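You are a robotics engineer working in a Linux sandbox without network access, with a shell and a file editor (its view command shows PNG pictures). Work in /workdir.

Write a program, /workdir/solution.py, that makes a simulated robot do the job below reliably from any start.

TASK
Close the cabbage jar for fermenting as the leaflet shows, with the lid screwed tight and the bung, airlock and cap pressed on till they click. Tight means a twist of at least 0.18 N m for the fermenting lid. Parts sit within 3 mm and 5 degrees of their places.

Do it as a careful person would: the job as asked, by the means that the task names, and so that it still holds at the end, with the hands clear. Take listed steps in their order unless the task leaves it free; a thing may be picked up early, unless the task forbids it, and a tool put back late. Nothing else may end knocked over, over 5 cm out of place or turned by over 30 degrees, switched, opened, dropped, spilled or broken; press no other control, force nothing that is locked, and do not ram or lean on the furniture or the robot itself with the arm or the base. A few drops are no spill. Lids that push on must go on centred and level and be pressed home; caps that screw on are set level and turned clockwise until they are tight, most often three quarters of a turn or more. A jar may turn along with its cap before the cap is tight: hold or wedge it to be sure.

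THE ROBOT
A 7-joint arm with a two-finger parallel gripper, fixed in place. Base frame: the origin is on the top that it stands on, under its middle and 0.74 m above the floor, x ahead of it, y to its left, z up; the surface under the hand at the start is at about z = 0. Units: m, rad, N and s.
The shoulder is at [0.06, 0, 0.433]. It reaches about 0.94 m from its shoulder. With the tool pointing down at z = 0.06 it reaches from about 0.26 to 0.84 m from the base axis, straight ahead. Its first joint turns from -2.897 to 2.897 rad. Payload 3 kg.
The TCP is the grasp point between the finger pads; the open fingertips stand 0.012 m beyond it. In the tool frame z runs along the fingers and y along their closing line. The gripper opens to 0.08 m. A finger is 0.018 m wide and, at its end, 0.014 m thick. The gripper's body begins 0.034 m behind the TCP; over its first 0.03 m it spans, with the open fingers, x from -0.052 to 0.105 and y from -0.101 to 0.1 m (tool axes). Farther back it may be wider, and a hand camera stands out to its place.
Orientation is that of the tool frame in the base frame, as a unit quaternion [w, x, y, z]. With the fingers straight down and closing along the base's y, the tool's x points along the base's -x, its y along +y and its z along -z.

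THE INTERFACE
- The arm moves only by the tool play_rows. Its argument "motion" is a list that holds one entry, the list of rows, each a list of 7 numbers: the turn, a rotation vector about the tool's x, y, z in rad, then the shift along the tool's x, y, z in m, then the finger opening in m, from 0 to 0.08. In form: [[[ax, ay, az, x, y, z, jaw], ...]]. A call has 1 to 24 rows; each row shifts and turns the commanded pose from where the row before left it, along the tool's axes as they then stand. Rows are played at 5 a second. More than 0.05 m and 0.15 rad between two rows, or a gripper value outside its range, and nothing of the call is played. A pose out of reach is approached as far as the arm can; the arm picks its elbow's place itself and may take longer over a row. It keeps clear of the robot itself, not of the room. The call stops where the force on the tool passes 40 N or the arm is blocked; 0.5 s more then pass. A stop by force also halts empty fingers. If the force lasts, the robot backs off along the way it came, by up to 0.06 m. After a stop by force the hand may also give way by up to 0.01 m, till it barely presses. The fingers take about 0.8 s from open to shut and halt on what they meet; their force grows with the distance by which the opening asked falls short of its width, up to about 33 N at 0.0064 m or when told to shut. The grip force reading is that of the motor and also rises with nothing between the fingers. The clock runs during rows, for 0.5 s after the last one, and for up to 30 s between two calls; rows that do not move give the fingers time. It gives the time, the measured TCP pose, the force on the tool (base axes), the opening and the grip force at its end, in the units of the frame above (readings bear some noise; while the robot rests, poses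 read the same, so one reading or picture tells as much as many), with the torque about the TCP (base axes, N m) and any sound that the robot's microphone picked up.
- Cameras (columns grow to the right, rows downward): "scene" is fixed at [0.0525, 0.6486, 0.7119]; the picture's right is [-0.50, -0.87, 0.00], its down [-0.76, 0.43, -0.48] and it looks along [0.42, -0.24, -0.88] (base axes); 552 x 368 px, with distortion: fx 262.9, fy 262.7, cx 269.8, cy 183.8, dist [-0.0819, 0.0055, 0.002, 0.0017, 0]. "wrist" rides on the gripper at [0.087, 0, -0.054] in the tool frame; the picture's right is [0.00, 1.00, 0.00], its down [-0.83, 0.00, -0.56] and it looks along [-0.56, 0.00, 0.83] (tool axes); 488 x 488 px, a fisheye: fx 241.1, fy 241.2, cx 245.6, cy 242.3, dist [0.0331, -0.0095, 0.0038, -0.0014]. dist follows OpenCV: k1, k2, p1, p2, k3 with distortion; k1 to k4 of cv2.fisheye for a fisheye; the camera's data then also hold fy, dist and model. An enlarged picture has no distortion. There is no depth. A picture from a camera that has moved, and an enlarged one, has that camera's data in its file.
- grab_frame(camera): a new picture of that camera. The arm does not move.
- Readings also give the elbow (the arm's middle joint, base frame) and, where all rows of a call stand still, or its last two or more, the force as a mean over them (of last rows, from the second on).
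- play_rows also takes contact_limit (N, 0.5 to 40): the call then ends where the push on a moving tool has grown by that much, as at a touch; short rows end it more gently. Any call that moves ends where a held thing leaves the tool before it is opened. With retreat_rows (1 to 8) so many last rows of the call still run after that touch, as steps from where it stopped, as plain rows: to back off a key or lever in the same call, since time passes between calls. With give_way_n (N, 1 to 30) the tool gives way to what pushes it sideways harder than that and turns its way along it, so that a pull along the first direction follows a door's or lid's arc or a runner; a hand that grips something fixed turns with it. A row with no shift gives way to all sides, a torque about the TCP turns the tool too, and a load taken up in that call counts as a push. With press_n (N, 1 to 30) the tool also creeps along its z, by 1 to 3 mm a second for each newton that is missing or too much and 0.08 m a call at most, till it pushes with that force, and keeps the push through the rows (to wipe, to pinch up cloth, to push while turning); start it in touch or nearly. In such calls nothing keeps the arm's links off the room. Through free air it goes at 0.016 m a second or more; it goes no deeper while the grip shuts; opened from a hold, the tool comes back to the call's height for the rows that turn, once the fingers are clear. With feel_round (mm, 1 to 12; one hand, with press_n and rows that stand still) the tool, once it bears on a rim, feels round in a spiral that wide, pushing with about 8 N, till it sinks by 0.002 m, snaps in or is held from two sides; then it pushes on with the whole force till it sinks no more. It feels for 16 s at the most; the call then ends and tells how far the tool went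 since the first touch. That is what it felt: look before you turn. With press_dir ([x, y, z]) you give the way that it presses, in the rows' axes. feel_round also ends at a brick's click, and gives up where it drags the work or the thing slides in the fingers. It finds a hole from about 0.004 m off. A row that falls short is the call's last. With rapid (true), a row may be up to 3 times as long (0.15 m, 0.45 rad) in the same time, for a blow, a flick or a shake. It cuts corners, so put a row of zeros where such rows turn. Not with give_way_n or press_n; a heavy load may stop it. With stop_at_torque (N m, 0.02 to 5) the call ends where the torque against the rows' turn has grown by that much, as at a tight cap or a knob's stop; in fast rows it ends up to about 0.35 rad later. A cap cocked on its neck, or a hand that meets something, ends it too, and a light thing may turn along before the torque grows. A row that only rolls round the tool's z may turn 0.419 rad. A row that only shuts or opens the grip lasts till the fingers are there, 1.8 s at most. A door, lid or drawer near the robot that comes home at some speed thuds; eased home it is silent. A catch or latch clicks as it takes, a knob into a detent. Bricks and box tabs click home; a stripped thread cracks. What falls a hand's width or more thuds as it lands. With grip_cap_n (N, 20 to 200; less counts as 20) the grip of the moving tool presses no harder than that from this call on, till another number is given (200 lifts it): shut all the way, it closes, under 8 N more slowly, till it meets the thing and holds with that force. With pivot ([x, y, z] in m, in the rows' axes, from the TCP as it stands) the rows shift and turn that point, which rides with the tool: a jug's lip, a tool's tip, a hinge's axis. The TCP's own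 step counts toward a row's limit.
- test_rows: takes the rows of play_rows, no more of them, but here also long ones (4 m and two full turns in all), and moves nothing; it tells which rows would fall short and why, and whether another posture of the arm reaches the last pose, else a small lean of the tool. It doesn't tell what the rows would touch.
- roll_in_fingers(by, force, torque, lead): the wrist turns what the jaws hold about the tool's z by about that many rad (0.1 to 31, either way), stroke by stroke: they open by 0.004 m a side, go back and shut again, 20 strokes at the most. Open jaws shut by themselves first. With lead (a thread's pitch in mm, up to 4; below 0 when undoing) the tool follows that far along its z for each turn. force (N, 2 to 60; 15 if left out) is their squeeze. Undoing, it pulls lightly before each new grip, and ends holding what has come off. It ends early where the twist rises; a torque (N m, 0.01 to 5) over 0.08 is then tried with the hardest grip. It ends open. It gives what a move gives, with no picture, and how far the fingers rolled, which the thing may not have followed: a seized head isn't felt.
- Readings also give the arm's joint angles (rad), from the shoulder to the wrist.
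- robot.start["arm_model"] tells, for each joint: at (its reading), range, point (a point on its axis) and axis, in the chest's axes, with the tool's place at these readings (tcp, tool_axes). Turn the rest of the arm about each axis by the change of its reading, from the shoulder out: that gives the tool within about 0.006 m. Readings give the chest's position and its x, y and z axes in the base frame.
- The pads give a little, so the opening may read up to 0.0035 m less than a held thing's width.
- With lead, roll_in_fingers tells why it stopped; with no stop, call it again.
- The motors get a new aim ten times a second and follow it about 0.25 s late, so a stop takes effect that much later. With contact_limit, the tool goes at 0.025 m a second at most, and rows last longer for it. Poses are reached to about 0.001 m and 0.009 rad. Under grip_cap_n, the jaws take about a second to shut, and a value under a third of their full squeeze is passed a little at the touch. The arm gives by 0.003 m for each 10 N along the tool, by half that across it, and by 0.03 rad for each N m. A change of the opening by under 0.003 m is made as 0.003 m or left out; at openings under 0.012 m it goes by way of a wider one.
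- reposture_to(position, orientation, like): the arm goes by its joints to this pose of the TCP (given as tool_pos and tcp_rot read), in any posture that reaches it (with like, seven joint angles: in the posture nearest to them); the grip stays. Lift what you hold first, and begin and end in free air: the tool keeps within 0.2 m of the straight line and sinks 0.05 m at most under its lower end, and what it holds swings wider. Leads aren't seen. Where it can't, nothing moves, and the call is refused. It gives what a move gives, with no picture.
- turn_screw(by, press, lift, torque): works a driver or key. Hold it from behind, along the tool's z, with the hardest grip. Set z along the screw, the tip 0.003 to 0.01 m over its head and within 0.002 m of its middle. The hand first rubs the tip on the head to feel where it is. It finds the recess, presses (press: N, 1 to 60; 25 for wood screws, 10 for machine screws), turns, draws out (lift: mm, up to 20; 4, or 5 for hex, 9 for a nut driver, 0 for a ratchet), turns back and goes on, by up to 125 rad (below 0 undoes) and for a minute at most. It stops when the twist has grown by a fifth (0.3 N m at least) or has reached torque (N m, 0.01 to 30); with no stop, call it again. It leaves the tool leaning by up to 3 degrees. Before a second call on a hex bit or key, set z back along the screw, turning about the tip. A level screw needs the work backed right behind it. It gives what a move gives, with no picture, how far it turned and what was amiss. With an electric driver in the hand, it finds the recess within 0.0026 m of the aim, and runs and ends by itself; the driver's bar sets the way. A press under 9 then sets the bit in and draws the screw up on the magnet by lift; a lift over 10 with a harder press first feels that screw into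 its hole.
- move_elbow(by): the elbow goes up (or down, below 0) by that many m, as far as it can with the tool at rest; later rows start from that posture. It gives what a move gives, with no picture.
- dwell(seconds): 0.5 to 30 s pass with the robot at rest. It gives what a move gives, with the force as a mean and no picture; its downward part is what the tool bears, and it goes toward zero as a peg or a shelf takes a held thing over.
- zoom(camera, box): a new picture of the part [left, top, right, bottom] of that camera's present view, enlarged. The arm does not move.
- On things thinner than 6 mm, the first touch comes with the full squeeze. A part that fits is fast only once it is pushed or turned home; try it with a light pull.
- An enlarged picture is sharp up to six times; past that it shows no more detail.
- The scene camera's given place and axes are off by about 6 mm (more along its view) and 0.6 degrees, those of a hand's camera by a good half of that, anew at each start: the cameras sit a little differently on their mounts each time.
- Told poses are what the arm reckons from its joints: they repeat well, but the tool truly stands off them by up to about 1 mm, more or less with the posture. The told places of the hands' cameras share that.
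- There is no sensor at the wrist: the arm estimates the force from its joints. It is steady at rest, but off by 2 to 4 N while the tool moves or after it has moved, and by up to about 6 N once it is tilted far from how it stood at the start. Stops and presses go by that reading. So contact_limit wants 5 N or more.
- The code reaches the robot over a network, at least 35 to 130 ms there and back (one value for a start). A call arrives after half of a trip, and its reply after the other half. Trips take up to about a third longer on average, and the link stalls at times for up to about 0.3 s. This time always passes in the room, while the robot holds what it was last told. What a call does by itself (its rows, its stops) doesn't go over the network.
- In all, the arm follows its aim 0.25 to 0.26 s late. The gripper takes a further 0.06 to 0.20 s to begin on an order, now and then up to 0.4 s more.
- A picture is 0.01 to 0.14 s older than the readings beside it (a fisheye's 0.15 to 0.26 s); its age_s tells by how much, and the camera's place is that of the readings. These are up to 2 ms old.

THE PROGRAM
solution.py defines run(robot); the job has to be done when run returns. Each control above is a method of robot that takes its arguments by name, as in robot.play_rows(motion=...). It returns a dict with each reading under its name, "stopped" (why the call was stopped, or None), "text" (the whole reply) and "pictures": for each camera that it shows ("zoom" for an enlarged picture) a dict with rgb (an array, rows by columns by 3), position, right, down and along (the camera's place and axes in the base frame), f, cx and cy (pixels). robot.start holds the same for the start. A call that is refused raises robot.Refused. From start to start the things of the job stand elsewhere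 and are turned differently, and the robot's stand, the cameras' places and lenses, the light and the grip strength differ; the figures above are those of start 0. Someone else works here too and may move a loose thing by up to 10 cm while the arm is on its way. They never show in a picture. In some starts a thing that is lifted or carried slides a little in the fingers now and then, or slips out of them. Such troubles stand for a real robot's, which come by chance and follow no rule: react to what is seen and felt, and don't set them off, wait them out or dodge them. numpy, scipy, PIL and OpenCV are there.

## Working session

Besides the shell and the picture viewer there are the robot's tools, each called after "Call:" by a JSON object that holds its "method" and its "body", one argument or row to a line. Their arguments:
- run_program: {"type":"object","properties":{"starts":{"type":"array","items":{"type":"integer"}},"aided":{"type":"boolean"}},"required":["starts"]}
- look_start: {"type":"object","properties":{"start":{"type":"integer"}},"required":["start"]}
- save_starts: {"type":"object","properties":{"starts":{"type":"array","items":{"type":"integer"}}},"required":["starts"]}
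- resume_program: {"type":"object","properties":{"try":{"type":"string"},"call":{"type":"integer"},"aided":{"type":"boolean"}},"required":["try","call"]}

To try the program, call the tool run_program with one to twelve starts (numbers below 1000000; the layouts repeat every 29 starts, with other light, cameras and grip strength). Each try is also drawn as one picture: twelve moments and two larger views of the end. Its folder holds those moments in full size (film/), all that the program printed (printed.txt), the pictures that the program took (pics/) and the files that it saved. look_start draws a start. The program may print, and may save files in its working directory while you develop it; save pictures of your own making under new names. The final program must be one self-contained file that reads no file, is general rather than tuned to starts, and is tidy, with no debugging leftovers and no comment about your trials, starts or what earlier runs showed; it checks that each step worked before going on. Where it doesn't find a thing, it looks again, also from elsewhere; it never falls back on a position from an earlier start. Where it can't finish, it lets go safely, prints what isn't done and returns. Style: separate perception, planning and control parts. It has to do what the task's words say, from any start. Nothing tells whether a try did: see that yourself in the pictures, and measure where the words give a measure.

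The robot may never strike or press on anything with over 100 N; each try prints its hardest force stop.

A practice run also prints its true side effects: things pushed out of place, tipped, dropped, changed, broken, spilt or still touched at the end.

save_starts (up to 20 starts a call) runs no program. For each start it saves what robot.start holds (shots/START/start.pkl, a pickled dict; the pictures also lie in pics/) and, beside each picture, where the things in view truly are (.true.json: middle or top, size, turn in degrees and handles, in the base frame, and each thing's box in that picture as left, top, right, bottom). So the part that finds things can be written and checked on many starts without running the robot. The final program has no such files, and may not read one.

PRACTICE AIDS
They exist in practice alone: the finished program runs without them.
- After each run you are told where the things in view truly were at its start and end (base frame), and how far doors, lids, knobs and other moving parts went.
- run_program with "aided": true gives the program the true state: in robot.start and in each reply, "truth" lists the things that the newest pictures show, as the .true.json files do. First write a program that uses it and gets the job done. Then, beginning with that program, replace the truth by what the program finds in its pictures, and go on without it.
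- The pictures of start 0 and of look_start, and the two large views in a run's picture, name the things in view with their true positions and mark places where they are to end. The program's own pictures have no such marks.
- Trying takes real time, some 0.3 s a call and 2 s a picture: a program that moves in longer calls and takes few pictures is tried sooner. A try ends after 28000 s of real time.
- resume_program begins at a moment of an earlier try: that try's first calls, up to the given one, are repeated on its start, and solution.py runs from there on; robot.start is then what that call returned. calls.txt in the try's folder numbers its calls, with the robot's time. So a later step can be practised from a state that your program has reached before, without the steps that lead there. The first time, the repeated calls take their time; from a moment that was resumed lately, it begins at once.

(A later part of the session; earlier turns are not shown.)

```bash
cd /workdir && cat src/31_plan.py
```

```text
@dataclass
class Route:
    """A way down to a goal at one orientation: from top, at carrying height, by way of near."""
    goal: Pose
    lead: np.ndarray            # from the goal to near
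    opening: float              # of the fingers
    cost: float = 0.0
    twist: float = 0.0          # the hand can turn this far clockwise about the upright at the goal
    direct: bool = True         # a part taken this way can go on the jar without a new grip
    gap: float = 0.0            # between the hand at the goal and the nearest obstacle
    rise: np.ndarray = None     # from near to top
    posture: np.ndarray = None  # the joint angles at top

    @property
    def near(self):
        return self.goal + self.lead

    @property
    def top(self):
        return self.near + self.rise

    def stations(self):
        """Poses along the way, from the far end of the twist up to the top."""
        return ([self.goal.turned(-Z * angle) for angle in np.linspace(self.twist, 0, 1 + int(2.2 * abs(self.twist)))[:-1]]
                + [self.goal + self.lead * share for share in (0, 0.33, 0.67, 1)]
                + [self.near + self.rise * share for share in (0.15, 0.3, 0.5, 0.75, 1)])


@functools.lru_cache
def hand_points(opening):
    return np.concatenate([solid.skin(0.012) for solid in HAND_BODY]
                          + [solid.skin(0.005) for solid in fingers(opening)])


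def load_points(part, hold):
    """Points on a held part, in the tool frame; hold is the tool's pose in the part's frame."""
    return hold.local(np.concatenate([solid.skin(0.008) for solid in part.shape.solids]))


def clearance(points, solids):
    """The least distance from some points to some solids, counted up to 0.05."""
    middle = (points.min(0) + points.max(0)) / 2
    reach = norm(points - middle).max() + 0.05
    return min([0.05] + [solid.distance(points).min() for solid in solids if solid.distance(middle) < reach])


def slant_of(hold):
    """The tilt of the hand on a part that stands upright; positive with the camera lifted."""
    return np.arctan2(hold.R[2, 0], -hold.R[2, 2])


def fingertip_drop(tilt):
    return 0.012 * np.cos(tilt) + 0.009 * abs(np.sin(tilt))


def hand_drop(tilt):
    """How far below the TCP the lowest point of the tilted hand is."""
    x, _, z = hand_points(0.08).T
    return (np.multiply.outer(np.cos(tilt), z) - np.multiply.outer(np.sin(tilt), x)).max(-1)


YAWS = np.arange(24) * np.pi / 12
TILTS = (0.0, 0.1, -0.1, 0.2, -0.2, 0.3, -0.3, 0.4, -0.4, 0.52, -0.52, 0.7, -0.7, 0.85, 1.0)
RELEASE_TILTS = np.arange(-0.7, 1.41, 0.02)
RELEASE_HEIGHTS = np.maximum(hand_drop(RELEASE_TILTS) + 0.003, 0.1 - WRIST * np.cos(RELEASE_TILTS))  # hand and wrist


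@functools.lru_cache
def standing_grips(part):
    """Grips on an upright part: the tool's pose in the part's frame, the opening on the way, and a cost."""
    return [(Pose(R=turn(Z * yaw)) @ Pose((0, offset, height), hand_down(0.0, tilt)),
             part.width + 0.016, 0.8 * abs(tilt))
            for yaw, tilt, offset in itertools.product(YAWS, TILTS, {part.offset, -part.offset})
            for height in [max(part.grip, part.floor + fingertip_drop(tilt) + 0.001)]]


@functools.lru_cache
def any_grips(part, lean, fine=False):
    """The same for a part at any lean; best across its axis, else askew. The fine choice is for tight corners."""
    yaws = np.arange(72) * np.pi / 36 if fine else YAWS
    tilts = np.arange(-0.5, 1.35, 0.1) if fine else (-0.52, -0.43, -0.35, -0.18, 0, 0.18, 0.35, 0.6, 0.7, 0.8, 0.9, 1)
    pose, grips = part.resting(np.zeros(3), lean), []
    skin = pose @ np.concatenate([solid.skin(0.002) for solid in part.shape.solids])
    for yaw, tilt, along, offset in itertools.product(
            yaws, tilts, (part.grip, 0.67 * part.height, 0.5 * part.height, 0.15 * part.height), {part.offset, -part.offset}):
        skew = abs(np.sin(yaw) * np.sin(lean))
        if skew > 0.1 and (tilt > 0.65 or along == part.grip) and not fine:
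            continue
        tool = Pose(pose @ (Z * along), hand_down(yaw, tilt)) @ Pose(Y * offset)
        lowest = hand_drop(tilt) + 0.0035 + 0.021 * (part is AIRLOCK and skew > 0.9)
        tool = tool.at_height(max(tool.p[2], lowest))
        x, y, z = tool.local(skin).T
        between = y[(abs(x) < 0.01) & (z < 0.013) & (abs(y) < 0.05)]
        on_pads = y[(abs(x) < 0.008) & (abs(z) < 0.007) & (abs(y) < 0.05)]
        if len(on_pads) and 0.9 * part.width < np.ptp(between) < min(0.071, np.ptp(on_pads) / 0.85):
            grips.append((pose.inverse() @ tool @ Pose(Y * (between.min() + between.max()) / 2),
                          round(min(np.ptp(between) + 0.015, 0.08), 3),
                          0.4 * abs(tilt) + 2.5 * skew ** 2 + 20 * abs(along - 0.65 * part.height)))
    return grips


@dataclass
class Release:
    """How a held part is let go on the table."""
    rank: int       # of the rest that it then takes, among the part's rests
    risk: float     # 0 if it is set right into that rest, 1 if it only just falls into it
    tilt: float     # of the hand
    height: float   # of the TCP


def best_release(part, hold):
    """The release that brings a held part into the best rest that the tilt of the hand allows."""
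    up = np.stack([np.sin(RELEASE_TILTS), 0 * RELEASE_TILTS, -np.cos(RELEASE_TILTS)], 1)
    held = hold.inverse()
    leans = np.arccos(np.clip(up @ held.axis, -1, 1))
    touching = part.foot_height(leans) - up @ held.p
    heights = np.maximum(touching, RELEASE_HEIGHTS)
    for rank, (lean, tolerance) in enumerate(part.rests):
        risks = (abs(leans - lean) / tolerance) ** 2 + ((heights - touching) / 0.012) ** 2
        i = (risks + 0.01 * abs(RELEASE_TILTS)).argmin()
        if risks[i] < 1 or rank == len(part.rests) - 1:
            return Release(rank, risks[i], RELEASE_TILTS[i], heights[i])


def settled(part, pose):
    """The pose that a part comes to rest in when it is let go."""
    lean, _ = min(part.rests, key=lambda rest: abs(pose.lean - rest[0]) / rest[1])
    return part.resting(flat(part.middle(pose)), lean, bearing(pose.axis) * (not is_round(lean)))


class Planner:
    """Chooses how the hand gets to things without touching anything else."""

    CARRY_HEIGHT = 0.33
    LEAST_GAP = 0.002
    SHOULDER_ROOM = 0.285  # the wrist stays this far from the shoulder
    NEW_GRIP_COST = 2.5

    def __init__(self, kinematics, world):
        self.kinematics, self.world = kinematics, world
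        self.jar_routes = {}  # the best route to the jar for each kind of hold
        self.mishaps = []  # goals of routes on which something went wrong

    def routes(self, wishes, avoid, graze=(), load=np.zeros((0, 3))):
        """Yields the routes among wishes that the arm can take, best first.

        Hand and load keep well clear of the solids in avoid; the hand may pass close to graze.
        """
        doubt, passed = self.world.table.doubt_reader(), []
        for route in wishes:
            points = route.goal @ hand_points(route.opening)
            if points[:, 2].min() < self.LEAST_GAP or clearance(points, graze) < self.LEAST_GAP / 2:
                continue
            route.gap = clearance(points, avoid)
            if route.gap >= self.LEAST_GAP:
                route.cost += 0.016 / (route.gap + 0.003) + 6 * doubt(points).mean()
                route.cost += sum(np.all(np.less(route.goal.gap(goal), (0.04, 0.6))) for goal in self.mishaps)
                passed += self._rises(route, np.r_[hand_points(route.opening), load])
        tight = []
        for route, postures in self._reachable(passed):
            hand, gap = hand_points(route.opening), self._arm_gap(postures)
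            if gap > 0 and all(clearance(pose @ np.r_[hand, load], avoid) >= self.LEAST_GAP
                               and clearance(pose @ hand, graze) >= self.LEAST_GAP / 2 for pose in route.stations()):
                if gap > 0.01:
                    yield route
                else:
                    tight.append(route)
        yield from tight

    def _rises(self, route, points):
        """The route with its ways up to carrying height, out or in to where the wrist is at ease."""
        lift = self.CARRY_HEIGHT - (route.near @ points)[:, 2].min()
        if lift <= 0:
            return [replace(route, rise=np.zeros(3))]
        wrist = flat(route.near.p - WRIST * route.near.axis - self.kinematics.foot)
        shift = np.clip(norm(wrist), 0.345, 0.74) - norm(wrist)
        ways = [(1, 0)] + [(1.8, 0), (2.2, 0.8), (2.2, -0.8)] * bool(shift > 0.03)
        return [replace(route, cost=route.cost + 0.2 * (stretch - 1),
                        rise=Z * lift + stretch * shift * heading(bearing(wrist) + swing)) for stretch, swing in ways]

    def _reachable(self, routes):
        """The routes that some posture can follow all the way, with those postures, best first."""
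        if not routes:
            return []
        swivels = np.repeat((0.0, 0.7, -0.7), len(routes))
        stations = [route.stations() for route in routes] * 3
        places = np.array([[pose.p for pose in poses] for poses in stations])
        axes = np.array([[pose.R for pose in poses] for poses in stations])
        postures = np.zeros((*places.shape[:2], 7))
        alive = np.arange(len(places))
        q = self.kinematics.seeds(places[:, 0], axes[:, 0], swivels)
        for k in range(places.shape[1]):
            solved, reached = self.kinematics.solve(places[alive, k], axes[alive, k], q, 25 if k else 40)
            reached &= (abs(solved - q).max(1) < 0.8) | (k == 0)
            alive, q = alive[reached], solved[reached]
            postures[alive, k] = q
        found = []
        for i in alive:
            route, path = routes[i % len(routes)], self.kinematics.facing_forward(postures[i])
            slack = self.kinematics.slack(path).min()
            if slack > 0.03:
                cost = route.cost + 0.06 / min(slack, 0.5) + 0.4 * abs(path[:, 2]).max()
                cost += 3 * self.kinematics.winds_up(path)
                found.append((replace(route, cost=cost, posture=path[-1]), path))
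        return sorted(found, key=lambda entry: entry[0].cost)

    def _arm_gap(self, postures):
        """How far the elbow, forearm and wrist keep from the things in the room and from the shoulder."""
        joints, axes, tcp, tool = self.kinematics.chain(postures)
        elbow, wrist, flange = joints[:, 3], joints[:, 4], joints[:, 6]
        solids = [solid for solid in self.world.screens() if solid not in PEDESTAL]
        balls = [(elbow + share * (wrist - elbow), 0.085) for share in (0.25, 0.5, 0.75, 1)]
        balls += [(joints[:, 2], 0.11), (elbow, 0.11)]
        balls += [(wrist + 0.085 * axes[:, 5] - back * axes[:, 4], 0.068) for back in (0, 0.1)]
        balls += [(flange - back * axes[:, 6], 0.055) for back in (0.06, 0.12)]
        gaps = [np.minimum(distance(solids, centres), centres[:, 2]).min() - radius for centres, radius in balls]
        return min(*gaps, norm(tcp - WRIST * tool[:, :, 2] - joints[:, 0]).min() - self.SHOULDER_ROOM)

    def transit(self, start, end, points):
        """Hops (pose, posture) from one posture to another that keep the arm and points of the tool clear."""
        def gaps(q):
            return np.array([clearance(self.kinematics.pose(q) @ points, self.world.screens()), self._arm_gap(q)])

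        needed = 0.7 * np.min([(0.036, 0.01), gaps(start), gaps(end)], 0) - (0, 0.015)
        height = max(self.kinematics.pose(q).p[2] for q in (start, end))
        middle = self.kinematics.pose((start + end) / 2).at_height(height)
        outward = unit(flat(middle.p - self.kinematics.foot))
        for lift, shift in ((0, 0), (0.04, 0), (0.04, 0.1), (0.04, -0.1), (0.14, 0.05), (0.1, 0.2)):
            via, reached = self.kinematics.solve(middle.p + Z * lift + outward * shift, middle.R, (start + end) / 2)
            legs = [(start, via[0]), (via[0], end)] if lift else [(start, end)]
            way = (q for leg in legs for q in np.linspace(*leg, 12)[1:])
            if (reached[0] or not lift) and all((gaps(q) > needed).all() for q in way):
                hops = [q for a, b in legs for q in np.linspace(a, b, 2 + int(abs(b - a)[:6].max() / 1.1))[1:]]
                return [(self.kinematics.pose(q), q) for q in hops]
        return None

    def _outlooks(self, wishes):
        """Routes to poses from which to take a picture, given as (pose, cost)."""
        routes = [Route(pose, np.zeros(3), 0.08, cost) for pose, cost in wishes]
        return self.routes(routes, self.world.obstacles() + self.world.jar())

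    def over_table(self, azimuth, radius, inward=False):
        """Outlooks over a stretch of the table, looking away from the robot or back at it."""
        yaw, tilt = (azimuth + 0.5, -0.1) if inward else (azimuth + np.pi, 0.22)
        place = self.kinematics.foot + Z * 0.4
        return self._outlooks([(Pose(place + heading(azimuth) * (radius + shift), hand_down(yaw + swing, tilt)),
                                10 * abs(shift) + abs(swing))
                               for shift in (0, 0.08, -0.06) for swing in (0, -1.0)])

    def over_jar(self, side):
        """Outlooks that see the jar across a corner of its holder; side counts quarter turns."""
        away = flat(self.world.holder.p - self.kinematics.foot)
        corner = bearing(self.world.holder.R[:, 0]) + np.pi / 4
        corner += np.pi / 2 * np.round(wrap(bearing(-away) + 0.1 - corner) / (np.pi / 2))
        place = self.world.holder.p + Z * (self.CARRY_HEIGHT + 0.013)
        return self._outlooks([(Pose(place + unit(away) * shift, hand_down(corner + side * np.pi / 2)), 12 * shift)
                               for shift in np.arange(0, 0.17, 0.02)])

    def to_jar(self, part, hold):
        """Routes that bring a held part to its seat."""
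        seat = self.world.seat(part) + Z * part.drop
        lead = Z * (part.mouth + 0.016 - seat.p[2])
        for twist in part.twist:
            wishes = [Route(seat @ Pose(R=turn(Z * yaw)) @ hold, lead, part.width + part.ease, twist=twist)
                      for yaw in YAWS]
            yield from self.routes(wishes, self.world.obstacles(but=part), self.world.jar(), load_points(part, hold))

    def to_part(self, part, pose, regrips=np.inf):
        """Routes to grip a loose part, best those that let it go straight on the jar.
        Grips that would need more than the given number of new grips are left out."""
        grips = any_grips(part, round(pose.lean, 3)) if pose.lean > 0.3 else standing_grips(part)
        rated = [(grip, self._hold_cost(part, grip[0])) for grip in grips]
        return self._to_grips(part, pose, [entry for entry in rated if entry[1] < self.NEW_GRIP_COST * (regrips + 1)])

    def to_cornered(self, part, pose):
        """Routes to any grip that gets a part out of a tight corner."""
        grips = any_grips(part, round(pose.lean, 3), fine=True)
        yield from self._to_grips(part, pose, [(grip, self._regrip_cost(part, grip[0])) for grip in grips])

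    def _to_grips(self, part, pose, rated_grips):
        wishes, screens = [], self.world.screens()
        for (hold, opening, cost), hold_cost in rated_grips:
            goal = pose @ hold
            route = Route(goal, -0.055 * goal.axis, opening, cost + hold_cost, direct=hold_cost < self.NEW_GRIP_COST)
            eye = route.near @ CAMERA.p
            route.cost += 1.5 * any(solid.hides(part.middle(pose), eye) for solid in screens)
            wishes.append(route)
        avoid, graze = self.world.obstacles(but=part), part.shape.at(pose)
        (graze if part.spot(pose)[2] > 0.12 else avoid).extend(self.world.jar())
        return self.routes(wishes, avoid, graze)

    @staticmethod
    def _kind(part, hold):
        return part, round(slant_of(hold), 2), *(hold.p @ hold.R * (1, 0, 1)).round(3)

    def rule_out(self, part, hold):
        """Notes that the arm found no way to the jar with this kind of hold."""
        self.jar_routes[self._kind(part, hold)] = None

    def _hold_cost(self, part, hold):
        """How awkward it is to get a part on the jar when it is held this way."""
        off_best = abs(slant_of(hold) - part.slant)
        if abs(hold.R[2, 1]) < 0.05 and off_best < (0.25 if part.slant else 0.45) and hold.p[2] > part.grip - 0.002:
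            kind = self._kind(part, hold)
            if kind not in self.jar_routes:
                self.jar_routes[kind] = next(self.to_jar(part, hold), None)
            if self.jar_routes[kind]:
                return min(4 * off_best + 0.5 * self.jar_routes[kind].cost, self.NEW_GRIP_COST - 0.5)
        return self._regrip_cost(part, hold)

    def _regrip_cost(self, part, hold):
        release = best_release(part, hold)
        return self.NEW_GRIP_COST * (1 + release.rank + 0.8 * release.risk)

    def to_fitted(self, part, pose):
        """Routes to take a new grip from above on a part that stands on the jar."""
        lead = Z * max(0.045, part.mouth + 0.016 - part.seat)
        for twist in part.twist:
            wishes = [Route(pose @ hold, lead, part.width + part.ease, 5 * cost, twist)
                      for hold, _, cost in standing_grips(part) if hold.lean > np.pi - 0.45]
            yield from self.routes(wishes, self.world.obstacles(but=part), self.world.jar())

    def to_table(self, part, hold, opening):
        """Routes that set a held part down on bare wood, as nearly upright as can be,
        at a place where it can then be gripped better."""
        release, others = best_release(part, hold), self.world.obstacles(but=part) + self.world.jar()
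        spots = np.array([flat(self.world.holder.p) + reach * heading(yaw)
                          for reach in (0.17, 0.22, 0.27, 0.32) for yaw in YAWS])
        room = np.minimum(self.world.table.room(spots) + 0.03, distance(others, spots + Z * 0.02))
        costs = 8 * abs(norm(spots - self.kinematics.foot) - 0.5) - 20 * np.minimum(room, 0.14)
        for spot in spots[[i for i in np.argsort(costs) if room[i] > part.radius + 0.04][:6]]:
            goals = [Pose(spot + Z * release.height, hand_down(yaw, release.tilt)) for yaw in YAWS]
            goals = [goal + flat(spot - part.middle(goal @ hold.inverse())) for goal in goals]
            wishes, found = [Route(goal, 0.015 * Z - 0.04 * goal.axis, opening) for goal in goals], []
            for route in self.routes(wishes, others, (), load_points(part, hold)):
                rest = settled(part, route.goal @ hold.inverse())
                if all(route.goal is not other.goal for other, _ in found):
                    found.append((route, next(self.to_part(part, rest, release.rank), None)))
                if is_round(rest.lean):
                    break
            found = [(route.cost + again.cost, route) for route, again in found if again]
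            yield from (route for _, route in sorted(found, key=lambda entry: entry[0])[:3])
```

```bash
cd /workdir && cat src/30_kin.py; cat src/21_find.py
```

```text
# ======================================================================================
# Planning
# ======================================================================================

class Kinematics:
    """Forward and inverse kinematics from the arm model, for many postures at once."""

    JOINT_MARGIN = 0.06
    EXTRA_BEND = 0.13  # of the elbow; the arm makes up for this much by swinging the elbow out

    def __init__(self, start):
        model = start["arm_model"]
        chest = Pose(start["chest position"], np.transpose(start["chest axes"]))
        self.rest = np.array(model["at"])
        self.low, self.high = np.transpose(model["range"])
        self.high[3] += self.EXTRA_BEND
        self.points = chest @ np.array(model["point"])
        self.axes = unit(np.array(model["axis"]) @ chest.R.T)
        tool_axes = Rotation.from_matrix(np.transpose(model["tool_axes"])).as_matrix()
        self.tool = chest @ Pose(model["tcp"], tool_axes)
        self.cross = np.array([np.cross(np.eye(3), axis) for axis in self.axes])
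        self.foot = flat(self.points[0])

    def chain(self, q):
        """Joint places (n, 7, 3), joint axes (n, 7, 3), TCP places and tool axes."""
        q = np.atleast_2d(q)
        R = np.broadcast_to(np.eye(3), (len(q), 3, 3))
        shift = np.zeros((len(q), 3))
        places, axes = [], []
        for j, K in enumerate(self.cross):
            place = shift + R @ self.points[j]
            places.append(place)
            axes.append(R @ self.axes[j])
            angle = (q[:, j] - self.rest[j])[:, None, None]
            R = R @ (np.eye(3) + np.sin(angle) * K + (1 - np.cos(angle)) * (K @ K))
            shift = place - R @ self.points[j]
        return np.stack(places, 1), np.stack(axes, 1), shift + R @ self.tool.p, R @ self.tool.R

    def pose(self, q):
        _, _, p, R = self.chain(q)
        return Pose(p[0], R[0])

    def solve(self, p, R, seed, rounds=40):
        """Postures near the seeds that reach the poses (p, R), and which of them do."""
        low, high = self.low + self.JOINT_MARGIN, self.high - self.JOINT_MARGIN
        q = np.clip(np.atleast_2d(seed), low, high)
        p, R = np.broadcast_to(p, (len(q), 3)), np.broadcast_to(R, (len(q), 3, 3))
        reached = np.zeros(len(q), bool)
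        for _ in range(rounds):
            todo = np.flatnonzero(~reached)
            if not len(todo):
                break
            places, axes, tcp, tool = self.chain(q[todo])
            error = np.c_[p[todo] - tcp, 0.3 * turn_vector(R[todo] @ tool.transpose(0, 2, 1))]
            reached[todo] = norm(error) < 3e-4
            columns = np.concatenate([np.cross(axes, tcp[:, None] - places), 0.3 * axes], 2)
            for _ in range(2):
                normal = columns.transpose(0, 2, 1) @ columns + 2e-4 * np.eye(6)
                step = (columns @ np.linalg.solve(normal, error[..., None]))[..., 0]
                stuck = ((q[todo] <= low) & (step < 0)) | ((q[todo] >= high) & (step > 0))
                if not stuck.any():
                    break
                columns = columns * ~stuck[..., None]
            step *= np.minimum(1, 0.4 / np.maximum(abs(step).max(1), 1e-9))[:, None]
            q[todo] = np.clip(q[todo] + step, low, high)
        return q, reached

    def seeds(self, p, R, swivel=0.0):
        """Elbow-up postures from which to solve for the poses; swivel leans the elbow."""
        p, R = np.atleast_2d(p), np.reshape(R, (-1, 3, 3))
        wrist = p - WRIST * R[:, :, 2] - self.foot
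        reach = norm(flat(wrist))
        q = np.zeros((len(p), 7))
        q[:, 0] = bearing(wrist) - swivel
        q[:, 1] = np.interp(reach, (0.2, 0.5, 0.8), (-0.3, 0.4, 1.1))
        q[:, 2] = swivel
        q[:, 3] = np.interp(reach, (0.2, 0.5, 0.8), (2.8, 2.1, 0.8))
        q[:, 5] = np.interp(reach, (0.2, 0.5, 0.8), (0.3, 0.7, 1.2))
        left = self.chain(q)[3].transpose(0, 2, 1) @ R
        roll = np.arctan2(left[:, 1, 0] - left[:, 0, 1], left[:, 0, 0] + left[:, 1, 1])
        middle = (self.low[6] + self.high[6]) / 2
        q[:, 6] = middle + wrap(roll - middle)
        return q

    @staticmethod
    def facing_forward(path):
        """The same arm shapes with the shoulder turned half round, if it ends facing backwards."""
        if abs(path[-1, 2]) < np.pi / 2:
            return path
        twin = path * (1, -1, 1, 1, 1, 1, 1)
        twin[:, [0, 2]] -= np.pi * np.sign(path[-1, [0, 2]])
        return twin

    def winds_up(self, path):
        """Whether the elbow has to swing out while the upper arm passes the upright; the shoulder then spins."""
        return path[:, 3].max() > self.high[3] - self.EXTRA_BEND - 0.02 and path[:, 1].max() > -0.12

    def slack(self, q):
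        """How far the nearest joint is from its limit."""
        return np.minimum(q - self.low, self.high - q).min(-1)


def best(fits, least):
    """The fit with the highest score, if that is at least the given one."""
    return max((fit for fit in fits if fit.score >= least), key=lambda fit: fit.score, default=None)


def find_holder(view):
    """The jar's holder, sought around every patch of shredded cabbage."""
    fits = []
    for place, _ in blobs(view, KRAUT, 0.08, 0.008, wood_around=0):
        for yaw in np.arange(4) * np.pi / 8:
            guess = Pose(flat(place), turn(Z * yaw))
            fits.append(match([view], HOLDER, guess, on_table(0.012, 0.15), screens=GLASS.at(guess)))
    return best([fit for fit in fits if fit.share > 0.25], 0.42)


def sighting(view, shape, guess, spread, **options):
    """A shape's outline, the pixels where the view shows it, and their weights; or None."""
    fit = match([view], shape, guess, spread, **options)
    if fit.edges < 0.5:
        return None
    outline = Outline(view, shape, fit.pose, options.get("screens", ()))
    offset, contrast = view.find_edges(outline.pixels, outline.normals, 2)
    return outline, outline.pixels + offset[:, None] * outline.normals, np.clip(contrast / 8, 0, 1)


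def calibrate(holder, holder_views, open_hand_views):
    """Fits the hand camera's mounting error and the holder's pose together, to the holder from
    different sides and to the finger pads. Returns the holder's pose, or None if they disagree."""
    far = [sighting(view, HOLDER, holder, (0.006, 0.006, 0.004, 0.015, 0.015, 0.03), screens=GLASS.at(holder))
           for view in holder_views]
    near = [sighting(view.unscreened(), OPEN_PADS, view.tool, (0.003, 0.003, 0.005, 0.01, 0.01, 0.01), axes=view.told.R)
            for view in open_hand_views]
    far, near = list(filter(None, far)), list(filter(None, near))
    if len(far) < 2 or not near:
        return None
    spread = np.r_[0.003, 0.003, 0.005, [0.006] * 3, 0.02, 0.02, 0.001, 0.1]

    def holder_at(state):
        return holder.turned(Z * state[9]) + state[6:9]

    def misses(state, sightings):
        return np.concatenate([
            ((outline.view.project(pose @ outline.points, state[:6]) - seen) * outline.normals).sum(1) * weight
            for outline, seen, weight in sightings
            for pose in [holder_at(state) if sightings is far else outline.view.tool]])

    state = least_squares(lambda s: np.r_[misses(s * spread, far), misses(s * spread, near), 0.5 * s],
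                          np.zeros(10), loss="soft_l1", f_scale=0.5).x * spread
    note("calibrated", len(far), len(near), [np.median(abs(misses(state, group))) for group in (far, near)])
    if max(np.median(abs(misses(state, group))) for group in (far, near)) > 0.8:
        return None
    holder_views[0].camera.error = state[:6]
    return holder_at(state)


def is_round(lean):
    """Whether a part at this lean looks the same from all sides."""
    return np.sin(lean) < 0.3


def seeker(view, part, pose, spread, screens):
    """A matcher for a part that has slid on the table by about spread."""
    yaw_spread = 0 if is_round(pose.lean) else min(0.3, 60 * spread)
    return Matcher([view], part.shape, pose, on_table(spread, yaw_spread), pivot=part.middle(pose), screens=screens)


def follow(view, part, pose, spread, screens=()):
    """Finds a part on the table again, within about spread of where it was."""
    return seeker(view, part, pose, spread, screens).search().refine().result()


def fit_rests(view, part, spot, rests, screens, yaw=0.0):
    """Fits of a part near a spot, for each of the given ways of resting there."""
    fits = []
    for lean, _ in rests:
        yaws = (0.0,) if is_round(lean) else yaw + np.arange(8) * np.pi / 4
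        seekers = [seeker(view, part, part.resting(spot, lean, angle), 0.2 * part.radius + 0.004, screens).search()
                   for angle in yaws]
        fits += [matcher.refine().result() for matcher in sorted(seekers, key=lambda matcher: -matcher.merit)[:3]]
    return fits


def rated(view, part, pose, screens):
    """How well a part fits at a pose, allowing for small errors in the camera's place."""
    slack = (0.001, 0.001, 0.001, 0.015, 0.015, 0.015)
    fit = Matcher([view], part.shape, pose, slack, pivot=part.middle(pose), screens=screens).refine().result()
    return replace(fit, pose=pose)


def find_part(view, part, rests, screens, level):
    """Every place where the view seems to show the part: on the table, or on a top at a higher level."""
    area = 0.0022 if part is AIRLOCK else np.pi * (part.radius ** 2 - 0.6 * part.offset ** 2)
    rise = min(part.height / 2, 0.017)
    fits = [best(fit_rests(view, part, place - Z * rise, rests, screens, yaw), 0.45)
            for place, yaw in blobs(view, part.shape.colour, level + rise, area, wood_around=0.0 if level else 0.3)
            if view.shows(place, screens) and (not level or distance(screens, place - Z * (rise + 0.001)) < 0)]
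    return [fit for fit in fits if fit and fit.share > 0.4]


def find_block(view):
    """The drying block, sought around every small dark spot that could be one of its holes."""
    fits = []
    for place, _ in blobs(view, SHADOW, 0.022, 0.00015):
        for yaw in np.arange(16) * np.pi / 8:
            guess = Pose(flat(place) + 0.035 * heading(yaw), turn(Z * yaw))
            fits.append(Matcher([view], BLOCK, guess, on_table(0.001, 0.12), pivot=place).search())
    fits = sorted(fits, key=lambda matcher: -matcher.merit)[:3]
    fits = [matcher.refine().result() for matcher in fits]
    return next((fit.pose for fit in fits if fit.share > 0.6 and fit.edges > 0.9), None)


class TableTop:
    """A plan of the places where some view showed bare wood."""

    CELL, HALF = 0.01, 110

    def __init__(self):
        ticks = np.arange(-self.HALF, self.HALF + 1) * self.CELL
        self.cells = np.stack([*np.meshgrid(ticks, ticks), np.zeros((len(ticks),) * 2)], -1)
        self.wood = np.zeros(self.cells.shape[:2], np.float32)

    def add(self, view):
        self.wood = np.maximum(self.wood, sample(view.likeness(WOOD, 1), view.project(self.cells)))

    def _read(self, plan, points):
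        return sample(plan, points[..., :2] / self.CELL + self.HALF)

    def bare(self, points):
        return self._read(self.wood, points)

    def room(self, points):
        """The distance from each point to the nearest place that was not seen bare."""
        return self._read(np.float32(ndimage.distance_transform_edt(self.wood > 0.4) * self.CELL), points)

    def edge(self, place, way):
        """A pose on the edge of the table that lies roughly this way from a place; x points outwards."""
        cells, marks = self.cells[self.wood > 0.5] - place, np.arange(0, 0.4, self.CELL)
        yaws = bearing(way) + np.linspace(-0.6, 0.6, 61)
        counts = np.array([np.histogram(cells @ heading(yaw), marks)[0] for yaw in yaws], float)
        drops = ndimage.correlate1d(counts, (1, 1, 1, -1, -1, -1), mode="nearest")
        i, j = np.unravel_index(drops.argmax(), drops.shape)
        return Pose(place + marks[j] * heading(yaws[i]), turn(Z * yaws[i]))

    def doubt_reader(self):
        """A function that gives 1 for low points over wide patches that were not seen bare."""
        covered = ndimage.binary_opening(self.wood < 0.4, np.ones((8, 8)))
        plan = ndimage.binary_dilation(covered, iterations=3).astype(np.float32)
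        return lambda points: self._read(plan, points) * (points[..., 2] < 0.16)


def find_leaflet(views, table):
    """The leaflet: paper colour on its face, no wood under it, and wood around its foot."""
    across, up = np.meshgrid(np.linspace(-0.19, 0.19, 7), np.linspace(0.05, 0.95, 4))
    face = np.stack([across, 0.0965 * (up - 1), 0.265 * up], -1).reshape(-1, 3)
    ends = [(side * 0.23, y, 0) for side in (-1, 1) for y in (-0.08, -0.04, 0, 0.04)]
    apron = np.r_[[(x, -0.115, 0) for x in across[0]], ends]

    def score(states):
        axes = turn(states[:, 2:] * Z).transpose(0, 2, 1)
        on_face, around = (points @ axes + flat(states)[:, None] for points in (face, apron))
        paper, count = 0, 8
        for view in views:
            pixels = view.project(on_face)
            paper = paper + sample(view.likeness(LEAFLET.colour, 2) - view.likeness(WOOD, 2), pixels).sum(1)
            count = count + view.contains(pixels).sum(1)
        return 0.5 * paper / count + table.bare(around).mean(1) - table.bare(flat(on_face)).mean(1)

    random = np.random.default_rng(0)
    states = random.uniform((-0.9, -0.9, -np.pi), (0.9, 0.9, np.pi), (150000, 3))
    foot, front = flat(states), 0.13 * heading(states[:, 2] - np.pi / 2)
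    states = states[(table.bare(foot + front) > 0.5) & (table.bare(foot + 0.5 * front) < 0.5)]
    for step in 0.03 * 0.6 ** np.arange(6):
        if not len(states):
            return None
        states = states[np.argsort(-score(states))[:20]]
        states = np.r_[states, np.repeat(states, 40, 0) + random.normal(size=(40 * len(states), 3)) * (step, step, 4 * step)]
    state = states[score(states).argmax()]
    guess = Pose(flat(state), turn(Z * state[2]))
    fits = [match([view], LEAFLET, guess, on_table(0.008, 0.03)) for view in views]
    fit = best([fit for fit in fits if fit.share > 0.4], 0.35)
    return fit.pose if fit else guess if score(state[None])[0] > 0.7 else None


def find_clutter(view, table, shape):
    """The bowl by its level rim, or the head of cabbage by a rim that faces the eye."""
    radius, _, height = shape.lines[0][0][0]
    face = turned_shape([(-1, 0, 1000 * radius)], [(1000 * radius, 0)], shape.colour)
    places = table.cells[::2, ::2][ndimage.maximum_filter(table.wood, 11)[::2, ::2] > 0.5] + Z * height
    sight = unit(view.eye - places)
    axes = turn(unit(np.cross(Z, sight)) * np.arccos(sight[:, 2:]) * (shape is CABBAGE))
    ring = face.lines[0][0][::3] @ axes.transpose(0, 2, 1)
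    score = sum(weight * sample(view.likeness(shape.colour, 1), view.project(places[:, None] + size * ring)).mean(1)
                for size, weight in ((0.4, 1), (0.85, 1), (1.2, -1)))
    score *= view.shows(places) & (sight[:, 2] > 0.45)
    fits = [match([view], face, Pose(places[i], axes[i]), on_table(0.015)) for i in np.argsort(-score)[:2]]
    return best([fit for fit in fits if fit.share > 0.6 and fit.edges > 0.55], 0.47)


def find_in_hand(view, part, hold, gripped):
    """The tool's pose in the frame of the part between its fingers, or None if the part is gone.
    The bung shrinks in the grip, which must not be taken for distance."""
    tool, sway, squashed = view.tool, 0.04 if part.offset else 0.01, gripped and part is BUNG
    spread = (0.0003 if squashed else 0.003, 0.0005 if gripped else 0.002, 0.003, sway, 0.08, sway)
    fits = {scale: match([view], part.shape.narrowed(scale), tool @ hold.inverse(), spread, axes=tool.R, pivot=tool.p)
            for scale in ((1.0, 0.96, 0.92) if squashed else (1.0,))}
    fit = fits[max(fits, key=lambda scale: fits[scale].edges + scale / 2)]
    note("in hand", part.name, fit, "shift", (tool.local(fit.pose.p) - hold.inverse().p) * 1000, "turn", np.degrees(turn_vector(tool.R.T @ fit.pose.R @ hold.R)))
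    return fit.pose.inverse() @ tool if fit.edges > 0.45 else None


def find_on_jar(views, part, seat):
    """The pose of a part at or somewhat above its seat, from views from different sides."""
    spread = (0.0012, 0.0012, 0.0012, 0.02, 0.02, 0)
    fit = match(views, part.shape, seat, spread)
    note("on jar", part.name, fit, seat.inverse() @ fit.pose)
    if fit.score < 0.6:
        rises = np.arange(0.006, part.mouth - part.seat + 0.006, 0.006)
        fit = best([match(views, part.shape, seat + Z * rise, (0.0036, 0.0036, 0.0036, sway, sway, 0))
                    for rise in rises for sway in (0.06, 0.25)], fit.score + 0.08) or fit
        note("on jar, wider", part.name, fit, seat.inverse() @ fit.pose)
    return fit.pose if fit.edges > 0.4 and fit.colour > 0.15 else None


class World:
    """What is known about the things on the table."""

    def __init__(self):
        self.holder = self.neck = self.leaflet = self.block = self.wall = None
        self.clutter = {}  # the fit from the nearest view, for the bowl and the cabbage
        self.loose, self.last_seen, self.fitted = {}, {}, {}
        self.mistakes = {part: [] for part in PARTS}  # poses at which a part was thought to be, in vain
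        self.table = TableTop()

    def fixtures(self):
        placed = [(LEAFLET, self.leaflet), (BLOCK, self.block), (HOLDER, self.holder), (WALL, self.wall)]
        placed += [(shape, Pose(flat(fit.pose.p))) for shape, fit in self.clutter.items()]
        return STAND + [solid for shape, pose in placed if pose for solid in shape.at(pose)]

    def jar(self):
        stack = [solid for part, pose in self.fitted.items() for solid in part.shape.at(pose)]
        return GLASS.at(self.holder) + stack if self.holder else []

    def obstacles(self, but=None):
        return self.fixtures() + [solid for part, pose in self.loose.items() if part is not but
                                  for solid in part.shape.at(pose)]

    def screens(self):
        return self.fixtures() + self.jar()

    def levels(self):
        """The heights of the tops that a falling part can land on."""
        lid = [LID.seat + solid.pose.p[2] + solid.half[2] for solid in LID.shape.solids[::2]]
        return [0.0, 0.022, 0.03, 0.1] + lid * (LID in self.fitted)

    def forget(self, part):
        self.mistakes[part].append(self.loose.pop(part))

    def seat(self, part):
        """Where the part belongs: upright, on the axis of the part that carries it."""
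        below = self.fitted.get(part.base)
        place = below @ (Z * part.base.height) if below else self.neck.p
        return Pose(place).at_height(part.seat)

    def see_neck(self, views):
        """Measures the jar's own axis; the jar has some play in its holder."""
        guess = Pose(flat(self.holder.p))
        fit = match(views, NECK, guess, (0.001, 0.001, 0.0005, 0, 0, 0))
        note("neck", fit, guess.inverse() @ fit.pose)
        self.neck = fit.pose if fit.edges > 0.35 else self.neck or guess

    def centred(self, part):
        """Whether a part on the jar stands upright on its axis, at most its play too high."""
        pose, seat = self.fitted[part], self.seat(part)
        return norm(flat(pose.p - seat.p)) < part.slack and pose.lean < 0.06 and pose.p[2] - seat.p[2] < part.play

    def seated(self, part):
        return self.centred(part) and self.fitted[part].p[2] < part.seat + 0.0025

    def study(self, views, wanted):
        """Takes in wide views: drops what is no longer in its place, and seeks what is missing.
        Returns whether any part or obstacle turned out to be elsewhere."""
        before = [*self.loose.values(), *(fit.pose for fit in self.clutter.values())]
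        for view in views:
            self.table.add(view)
            self._verify(view)
        self._seek_fixtures(views)
        for part in wanted:
            rests, levels = (part.rests, self.levels()) if part in self.last_seen else (part.rests[:1], [0.0])
            pose = self.loose.get(part) or self._locate(views, part, rests, levels)
            if pose:
                self.loose[part] = self.last_seen[part] = pose
        return before != [*self.loose.values(), *(fit.pose for fit in self.clutter.values())]

    def _seek_fixtures(self, views):
        self.leaflet = self.leaflet or find_leaflet(views, self.table)
        if self.leaflet:
            place, across = self.leaflet.p, self.leaflet.R[:, 1]
            self.wall = self.table.edge(place, across * np.sign(across @ (place - self.holder.p)))
        for view in views:
            self.block = self.block or find_block(view)
            for shape in (BOWL, CABBAGE):
                fit, known = find_clutter(view, self.table, shape), self.clutter.get(shape)
                if fit and (not known or fit.pixel < 0.8 * known.pixel):
                    note("clutter", shape is CABBAGE, fit, fit.pose)
                    self.clutter[shape] = fit

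    def _locate(self, views, part, rests, levels):
        """The pose where the views best agree that the part rests, or None."""
        def same(a, b):
            return norm(a.p - b.p) < 0.02 and abs(a.lean - b.lean) < 0.1

        screens, others, places = self.screens(), self.obstacles(but=part), []
        fits = [fit for view in views for level in levels for fit in find_part(view, part, rests, screens, level)]
        for fit in sorted(fits, key=lambda fit: fit.pixel):
            if distance(others, part.middle(fit.pose)) > 0 and not any(same(fit.pose, other.pose) for other in places):
                places.append(fit)
        for fit in places:
            seen = [fit] + [follow(view, part, fit.pose, 0.006, screens) for view in views
                            if view.shows(part.middle(fit.pose), screens)]
            fit.edges, fit.colour = np.average([(other.edges, other.colour) for other in seen], 0,
                                               [other.share / other.pixel for other in seen])
            fit.edges -= 0.2 * sum(same(fit.pose, mistake) for mistake in self.mistakes[part])
        fit = best(places, 0.48)
        note("located", part.name, fit, fit and fit.pose, len(places))
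        return fit and fit.pose

    def _verify(self, view):
        for part, pose in list(self.loose.items()):
            screens = self.obstacles(but=part) + self.jar()
            if view.pixel_size(pose.p) < 0.0026 and Outline(view, part.shape, pose, screens).share > 0.8:
                fit = follow(view, part, pose, 0.003, screens)
                if fit.score < 0.35:
                    note("gone", part.name, fit)
                    self.forget(part)

    def look_again(self, view, part):
        """The exact pose of a loose part from a close view, or None if it is no longer there."""
        pose, screens = self.loose[part], self.screens()
        same = follow(view, part, pose, 0.005, screens)
        others = fit_rests(view, part, part.spot(same.pose), part.rests, screens)
        same, *others = (rated(view, part, fit.pose, screens) for fit in [same] + others)
        note("close look", part.name, same, *["%.1f" % fit.pose.lean + _fmt(fit) for fit in others if fit.score > 0.5])
        fit = best(others, same.score + 0.03) or same
        if fit.edges < 0.6:
            return self.forget(part)
        self.loose[part] = fit.pose
        return fit.pose
```

```bash
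cd /workdir && cat build.sh res.py x6.py devrun.py devnote.py ed.py; ls; ls tries | tail -12; grep -n "=====" tries/066_start31/dev.txt tries/066_start60/dev.txt tries/066_start43/dev.txt
```

```text
#!/bin/bash
cd /workdir
if [ "$1" = final ]; then python strip.py > solution.py; else cat src/*.py dev.py devnote.py $1 devrun.py > solution.py; fi
python -c "import solution"

def _resume(robot):
    import glob
    t, p = robot.start['time'], robot.start['tool_pos']
    best_ = None
    for path in sorted(glob.glob('/workdir/runs/*/ckpt_*.pkl'), reverse=True):
        try: meta = _pickle.load(open(path + '.meta', 'rb'))
        except Exception: continue
        d = abs(meta[0] - t) / 1000 + norm(np.array(meta[1]) - p) + 0.01 * norm(np.array(meta[2]) - robot.start['joint angles'])
        if best_ is None or d < best_[0]: best_ = d, path
    note('resume from', best_, t)
    job = _load(best_[1], robot)
    job.arm.reading = robot.start
    job.arm.slipped = False; job.planner.mishaps = []; job.planner.jar_routes = {}
    w = job.world
    if not hasattr(w, 'wall'):
        place, across = w.leaflet.p, w.leaflet.R[:, 1]
        w.wall = w.table.edge(place, across * np.sign(across @ (place - w.holder.p)))
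    name = best_[1].split('ckpt_')[1][:-4]
    return job, [part for part in PARTS[[p.name.split()[-1] for p in PARTS].index(name):]]

def run(robot):
    job, todo = _resume(robot)
    job.planner.jar_routes = {}
    try:
        while todo:
            note("=====", todo[0].name)
            job.complete(todo[0])
            todo.pop(0)
        print("The jar is closed.")
    except Trouble as trouble:
        print(f"Stopped: {trouble}. Not done: {', '.join(part.name for part in todo)}.")

import io as _io
_KEEP = {k: v for k, v in list(globals().items()) if isinstance(v, (Part, Shape))}
_KEEP.update({'STAND%d' % i: s for i, s in enumerate(STAND)})
def _dump(job, path):
    ids = {id(v): k for k, v in _KEEP.items()}; ids[id(job.arm.robot)] = 'robot'
    class P(_pickle.Pickler):
        def persistent_id(s, o):
            if isinstance(o, type) and o.__module__ == __name__: return 'class:' + o.__name__
            return ids.get(id(o))
    for v in job.eyes.first.values(): v.cache = {}
    with open(path, 'wb') as f: P(f).dump(job)
    r = job.arm.reading; _pickle.dump((r['time'], r['tool_pos'], r['joint angles']), open(path + '.meta', 'wb'))
def _load(path, robot):
    class U(_pickle.Unpickler):
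        def persistent_load(s, k): return robot if k == 'robot' else globals()[k[6:]] if k.startswith('class:') else _KEEP[k]
    job = U(open(path, 'rb')).load(); job.arm.at_rest = False
    return job
if 'Job' in globals():
    _complete = Job.complete
    def _c(job, part):
        _dump(job, 'ckpt_%s.pkl' % part.name.split()[-1]); return _complete(job, part)
    Job.complete = _c
_run = run
def run(robot):
    import traceback, time
    robot = Logged(robot)
    globals()['_R'] = robot
    t0 = time.process_time()
    try: _run(robot)
    except Exception:
        print(traceback.format_exc()); _b.print('CRASH', traceback.format_exc()[-600:])
    note('cpu', time.process_time() - t0)
    _b.print(*[l.strip()[:110] for l in open('dev.txt') if not l.startswith('  .')][-6:], sep='\n')


def _fmt(x):
    if isinstance(x, Fit): return '<e%.2f c%.2f s%.2f>' % (x.edges, x.colour, x.share)
    if isinstance(x, Pose): return '(%s | %s)' % (' '.join('%.1f' % v for v in x.p * 1000), ' '.join('%.1f' % v for v in np.degrees(x.axis)))
    if isinstance(x, Route): return '[cost %.2f goal %s yaw %.0f tilt %.0f tw %.1f %s q %s]' % (x.cost, np.round(x.goal.p * 1000), np.degrees(bearing(x.goal.R[:, 0])), np.degrees(slant_of(x.goal)), x.twist, 'direct' if x.direct else 'REGRIP', np.round(x.posture, 1))
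    if isinstance(x, (float, np.floating)): return '%.4g' % x
    if isinstance(x, np.ndarray): return '[%s]' % ' '.join('%g' % v for v in np.round(x.ravel(), 4 if abs(x).max() < 0.05 else 2))
    return str(x)
def note(*a):
    R = globals().get('_R')
    if R: R.tag = ' '.join(map(_fmt, a[:2]))
    print('  .', R.n if R else '', *map(_fmt, a))
def sub(f,a,b,n=1):
    f='/workdir/src/'+{'head':'00_head','things':'10_things','see':'20_see','find':'21_find','kin':'30_kin','plan':'31_plan','arm':'40_arm','job':'50_job'}[f]+'.py'
    s=open(f).read(); assert s.count(a)>=1,(f,a); assert n==0 or s.count(a)==1,('many',f,a); open(f,'w').write(s.replace(a,b))
def between(f,a,b,new):
    f='/workdir/src/'+{'head':'00_head','things':'10_things','see':'20_see','find':'21_find','kin':'30_kin','plan':'31_plan','arm':'40_arm','job':'50_job'}[f]+'.py'
    s=open(f).read(); i=s.index(a); j=s.index(b,i) if b else len(s); open(f,'w').write(s[:i]+new+s[j:])
__pycache__
body.py
build.sh
collect.py
colstat.py
data.py
dev.py
dev.txt
devnote.py
devrun.py
dv.py
e1.py
e2.py
e3.py
e4.py
e5.py
e6.py
e7.py
e8.py
ed.py
ev.py
kin0.py
lg.py
lib0.py
meas.py
meas2.py
meas3.py
mkmeta.py
n.sh
part.sh
pics
prof.py
res.py
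runs
sh.py
shots
show.py
solution.py
src
start0
stops.py
strip.py
t1.py
t10.py
t11.py
t12.py
t13.py
t14.py
t15.py
t16.py
t17.py
t18.py
t19.py
t2.py
t20.py
t21.py
t22.py
t23.py
t24.py
t25.py
t26.py
t27.py
t28.py
t29.py
t3.py
t30.py
t31.py
t32.py
t33.py
t34.py
t35.py
t36.py
t37.py
t38.py
t4.py
t40.py
t41.py
t42.py
t43.py
t44.py
t45.py
t46.py
t47.py
t48.py
t49.py
t5.py
t50.py
t51.py
t52.py
t53.py
t54.py
t55.py
t56.py
t6.py
t7.py
t8.py
t9.py
tmp
tools.py
top.py
tr.py
tr2.py
tr3.py
tr4.py
x1.py
x2.py
x3.py
x4.py
x5.py
x6.py
x7.py
x8.py
x9.py
xs.pyls: cannot access 'tries': No such file or directory
grep: tries/066_start31/dev.txt: No such file or directory
grep: tries/066_start60/dev.txt: No such file or directory
grep: tries/066_start43/dev.txt: No such file or directory
```

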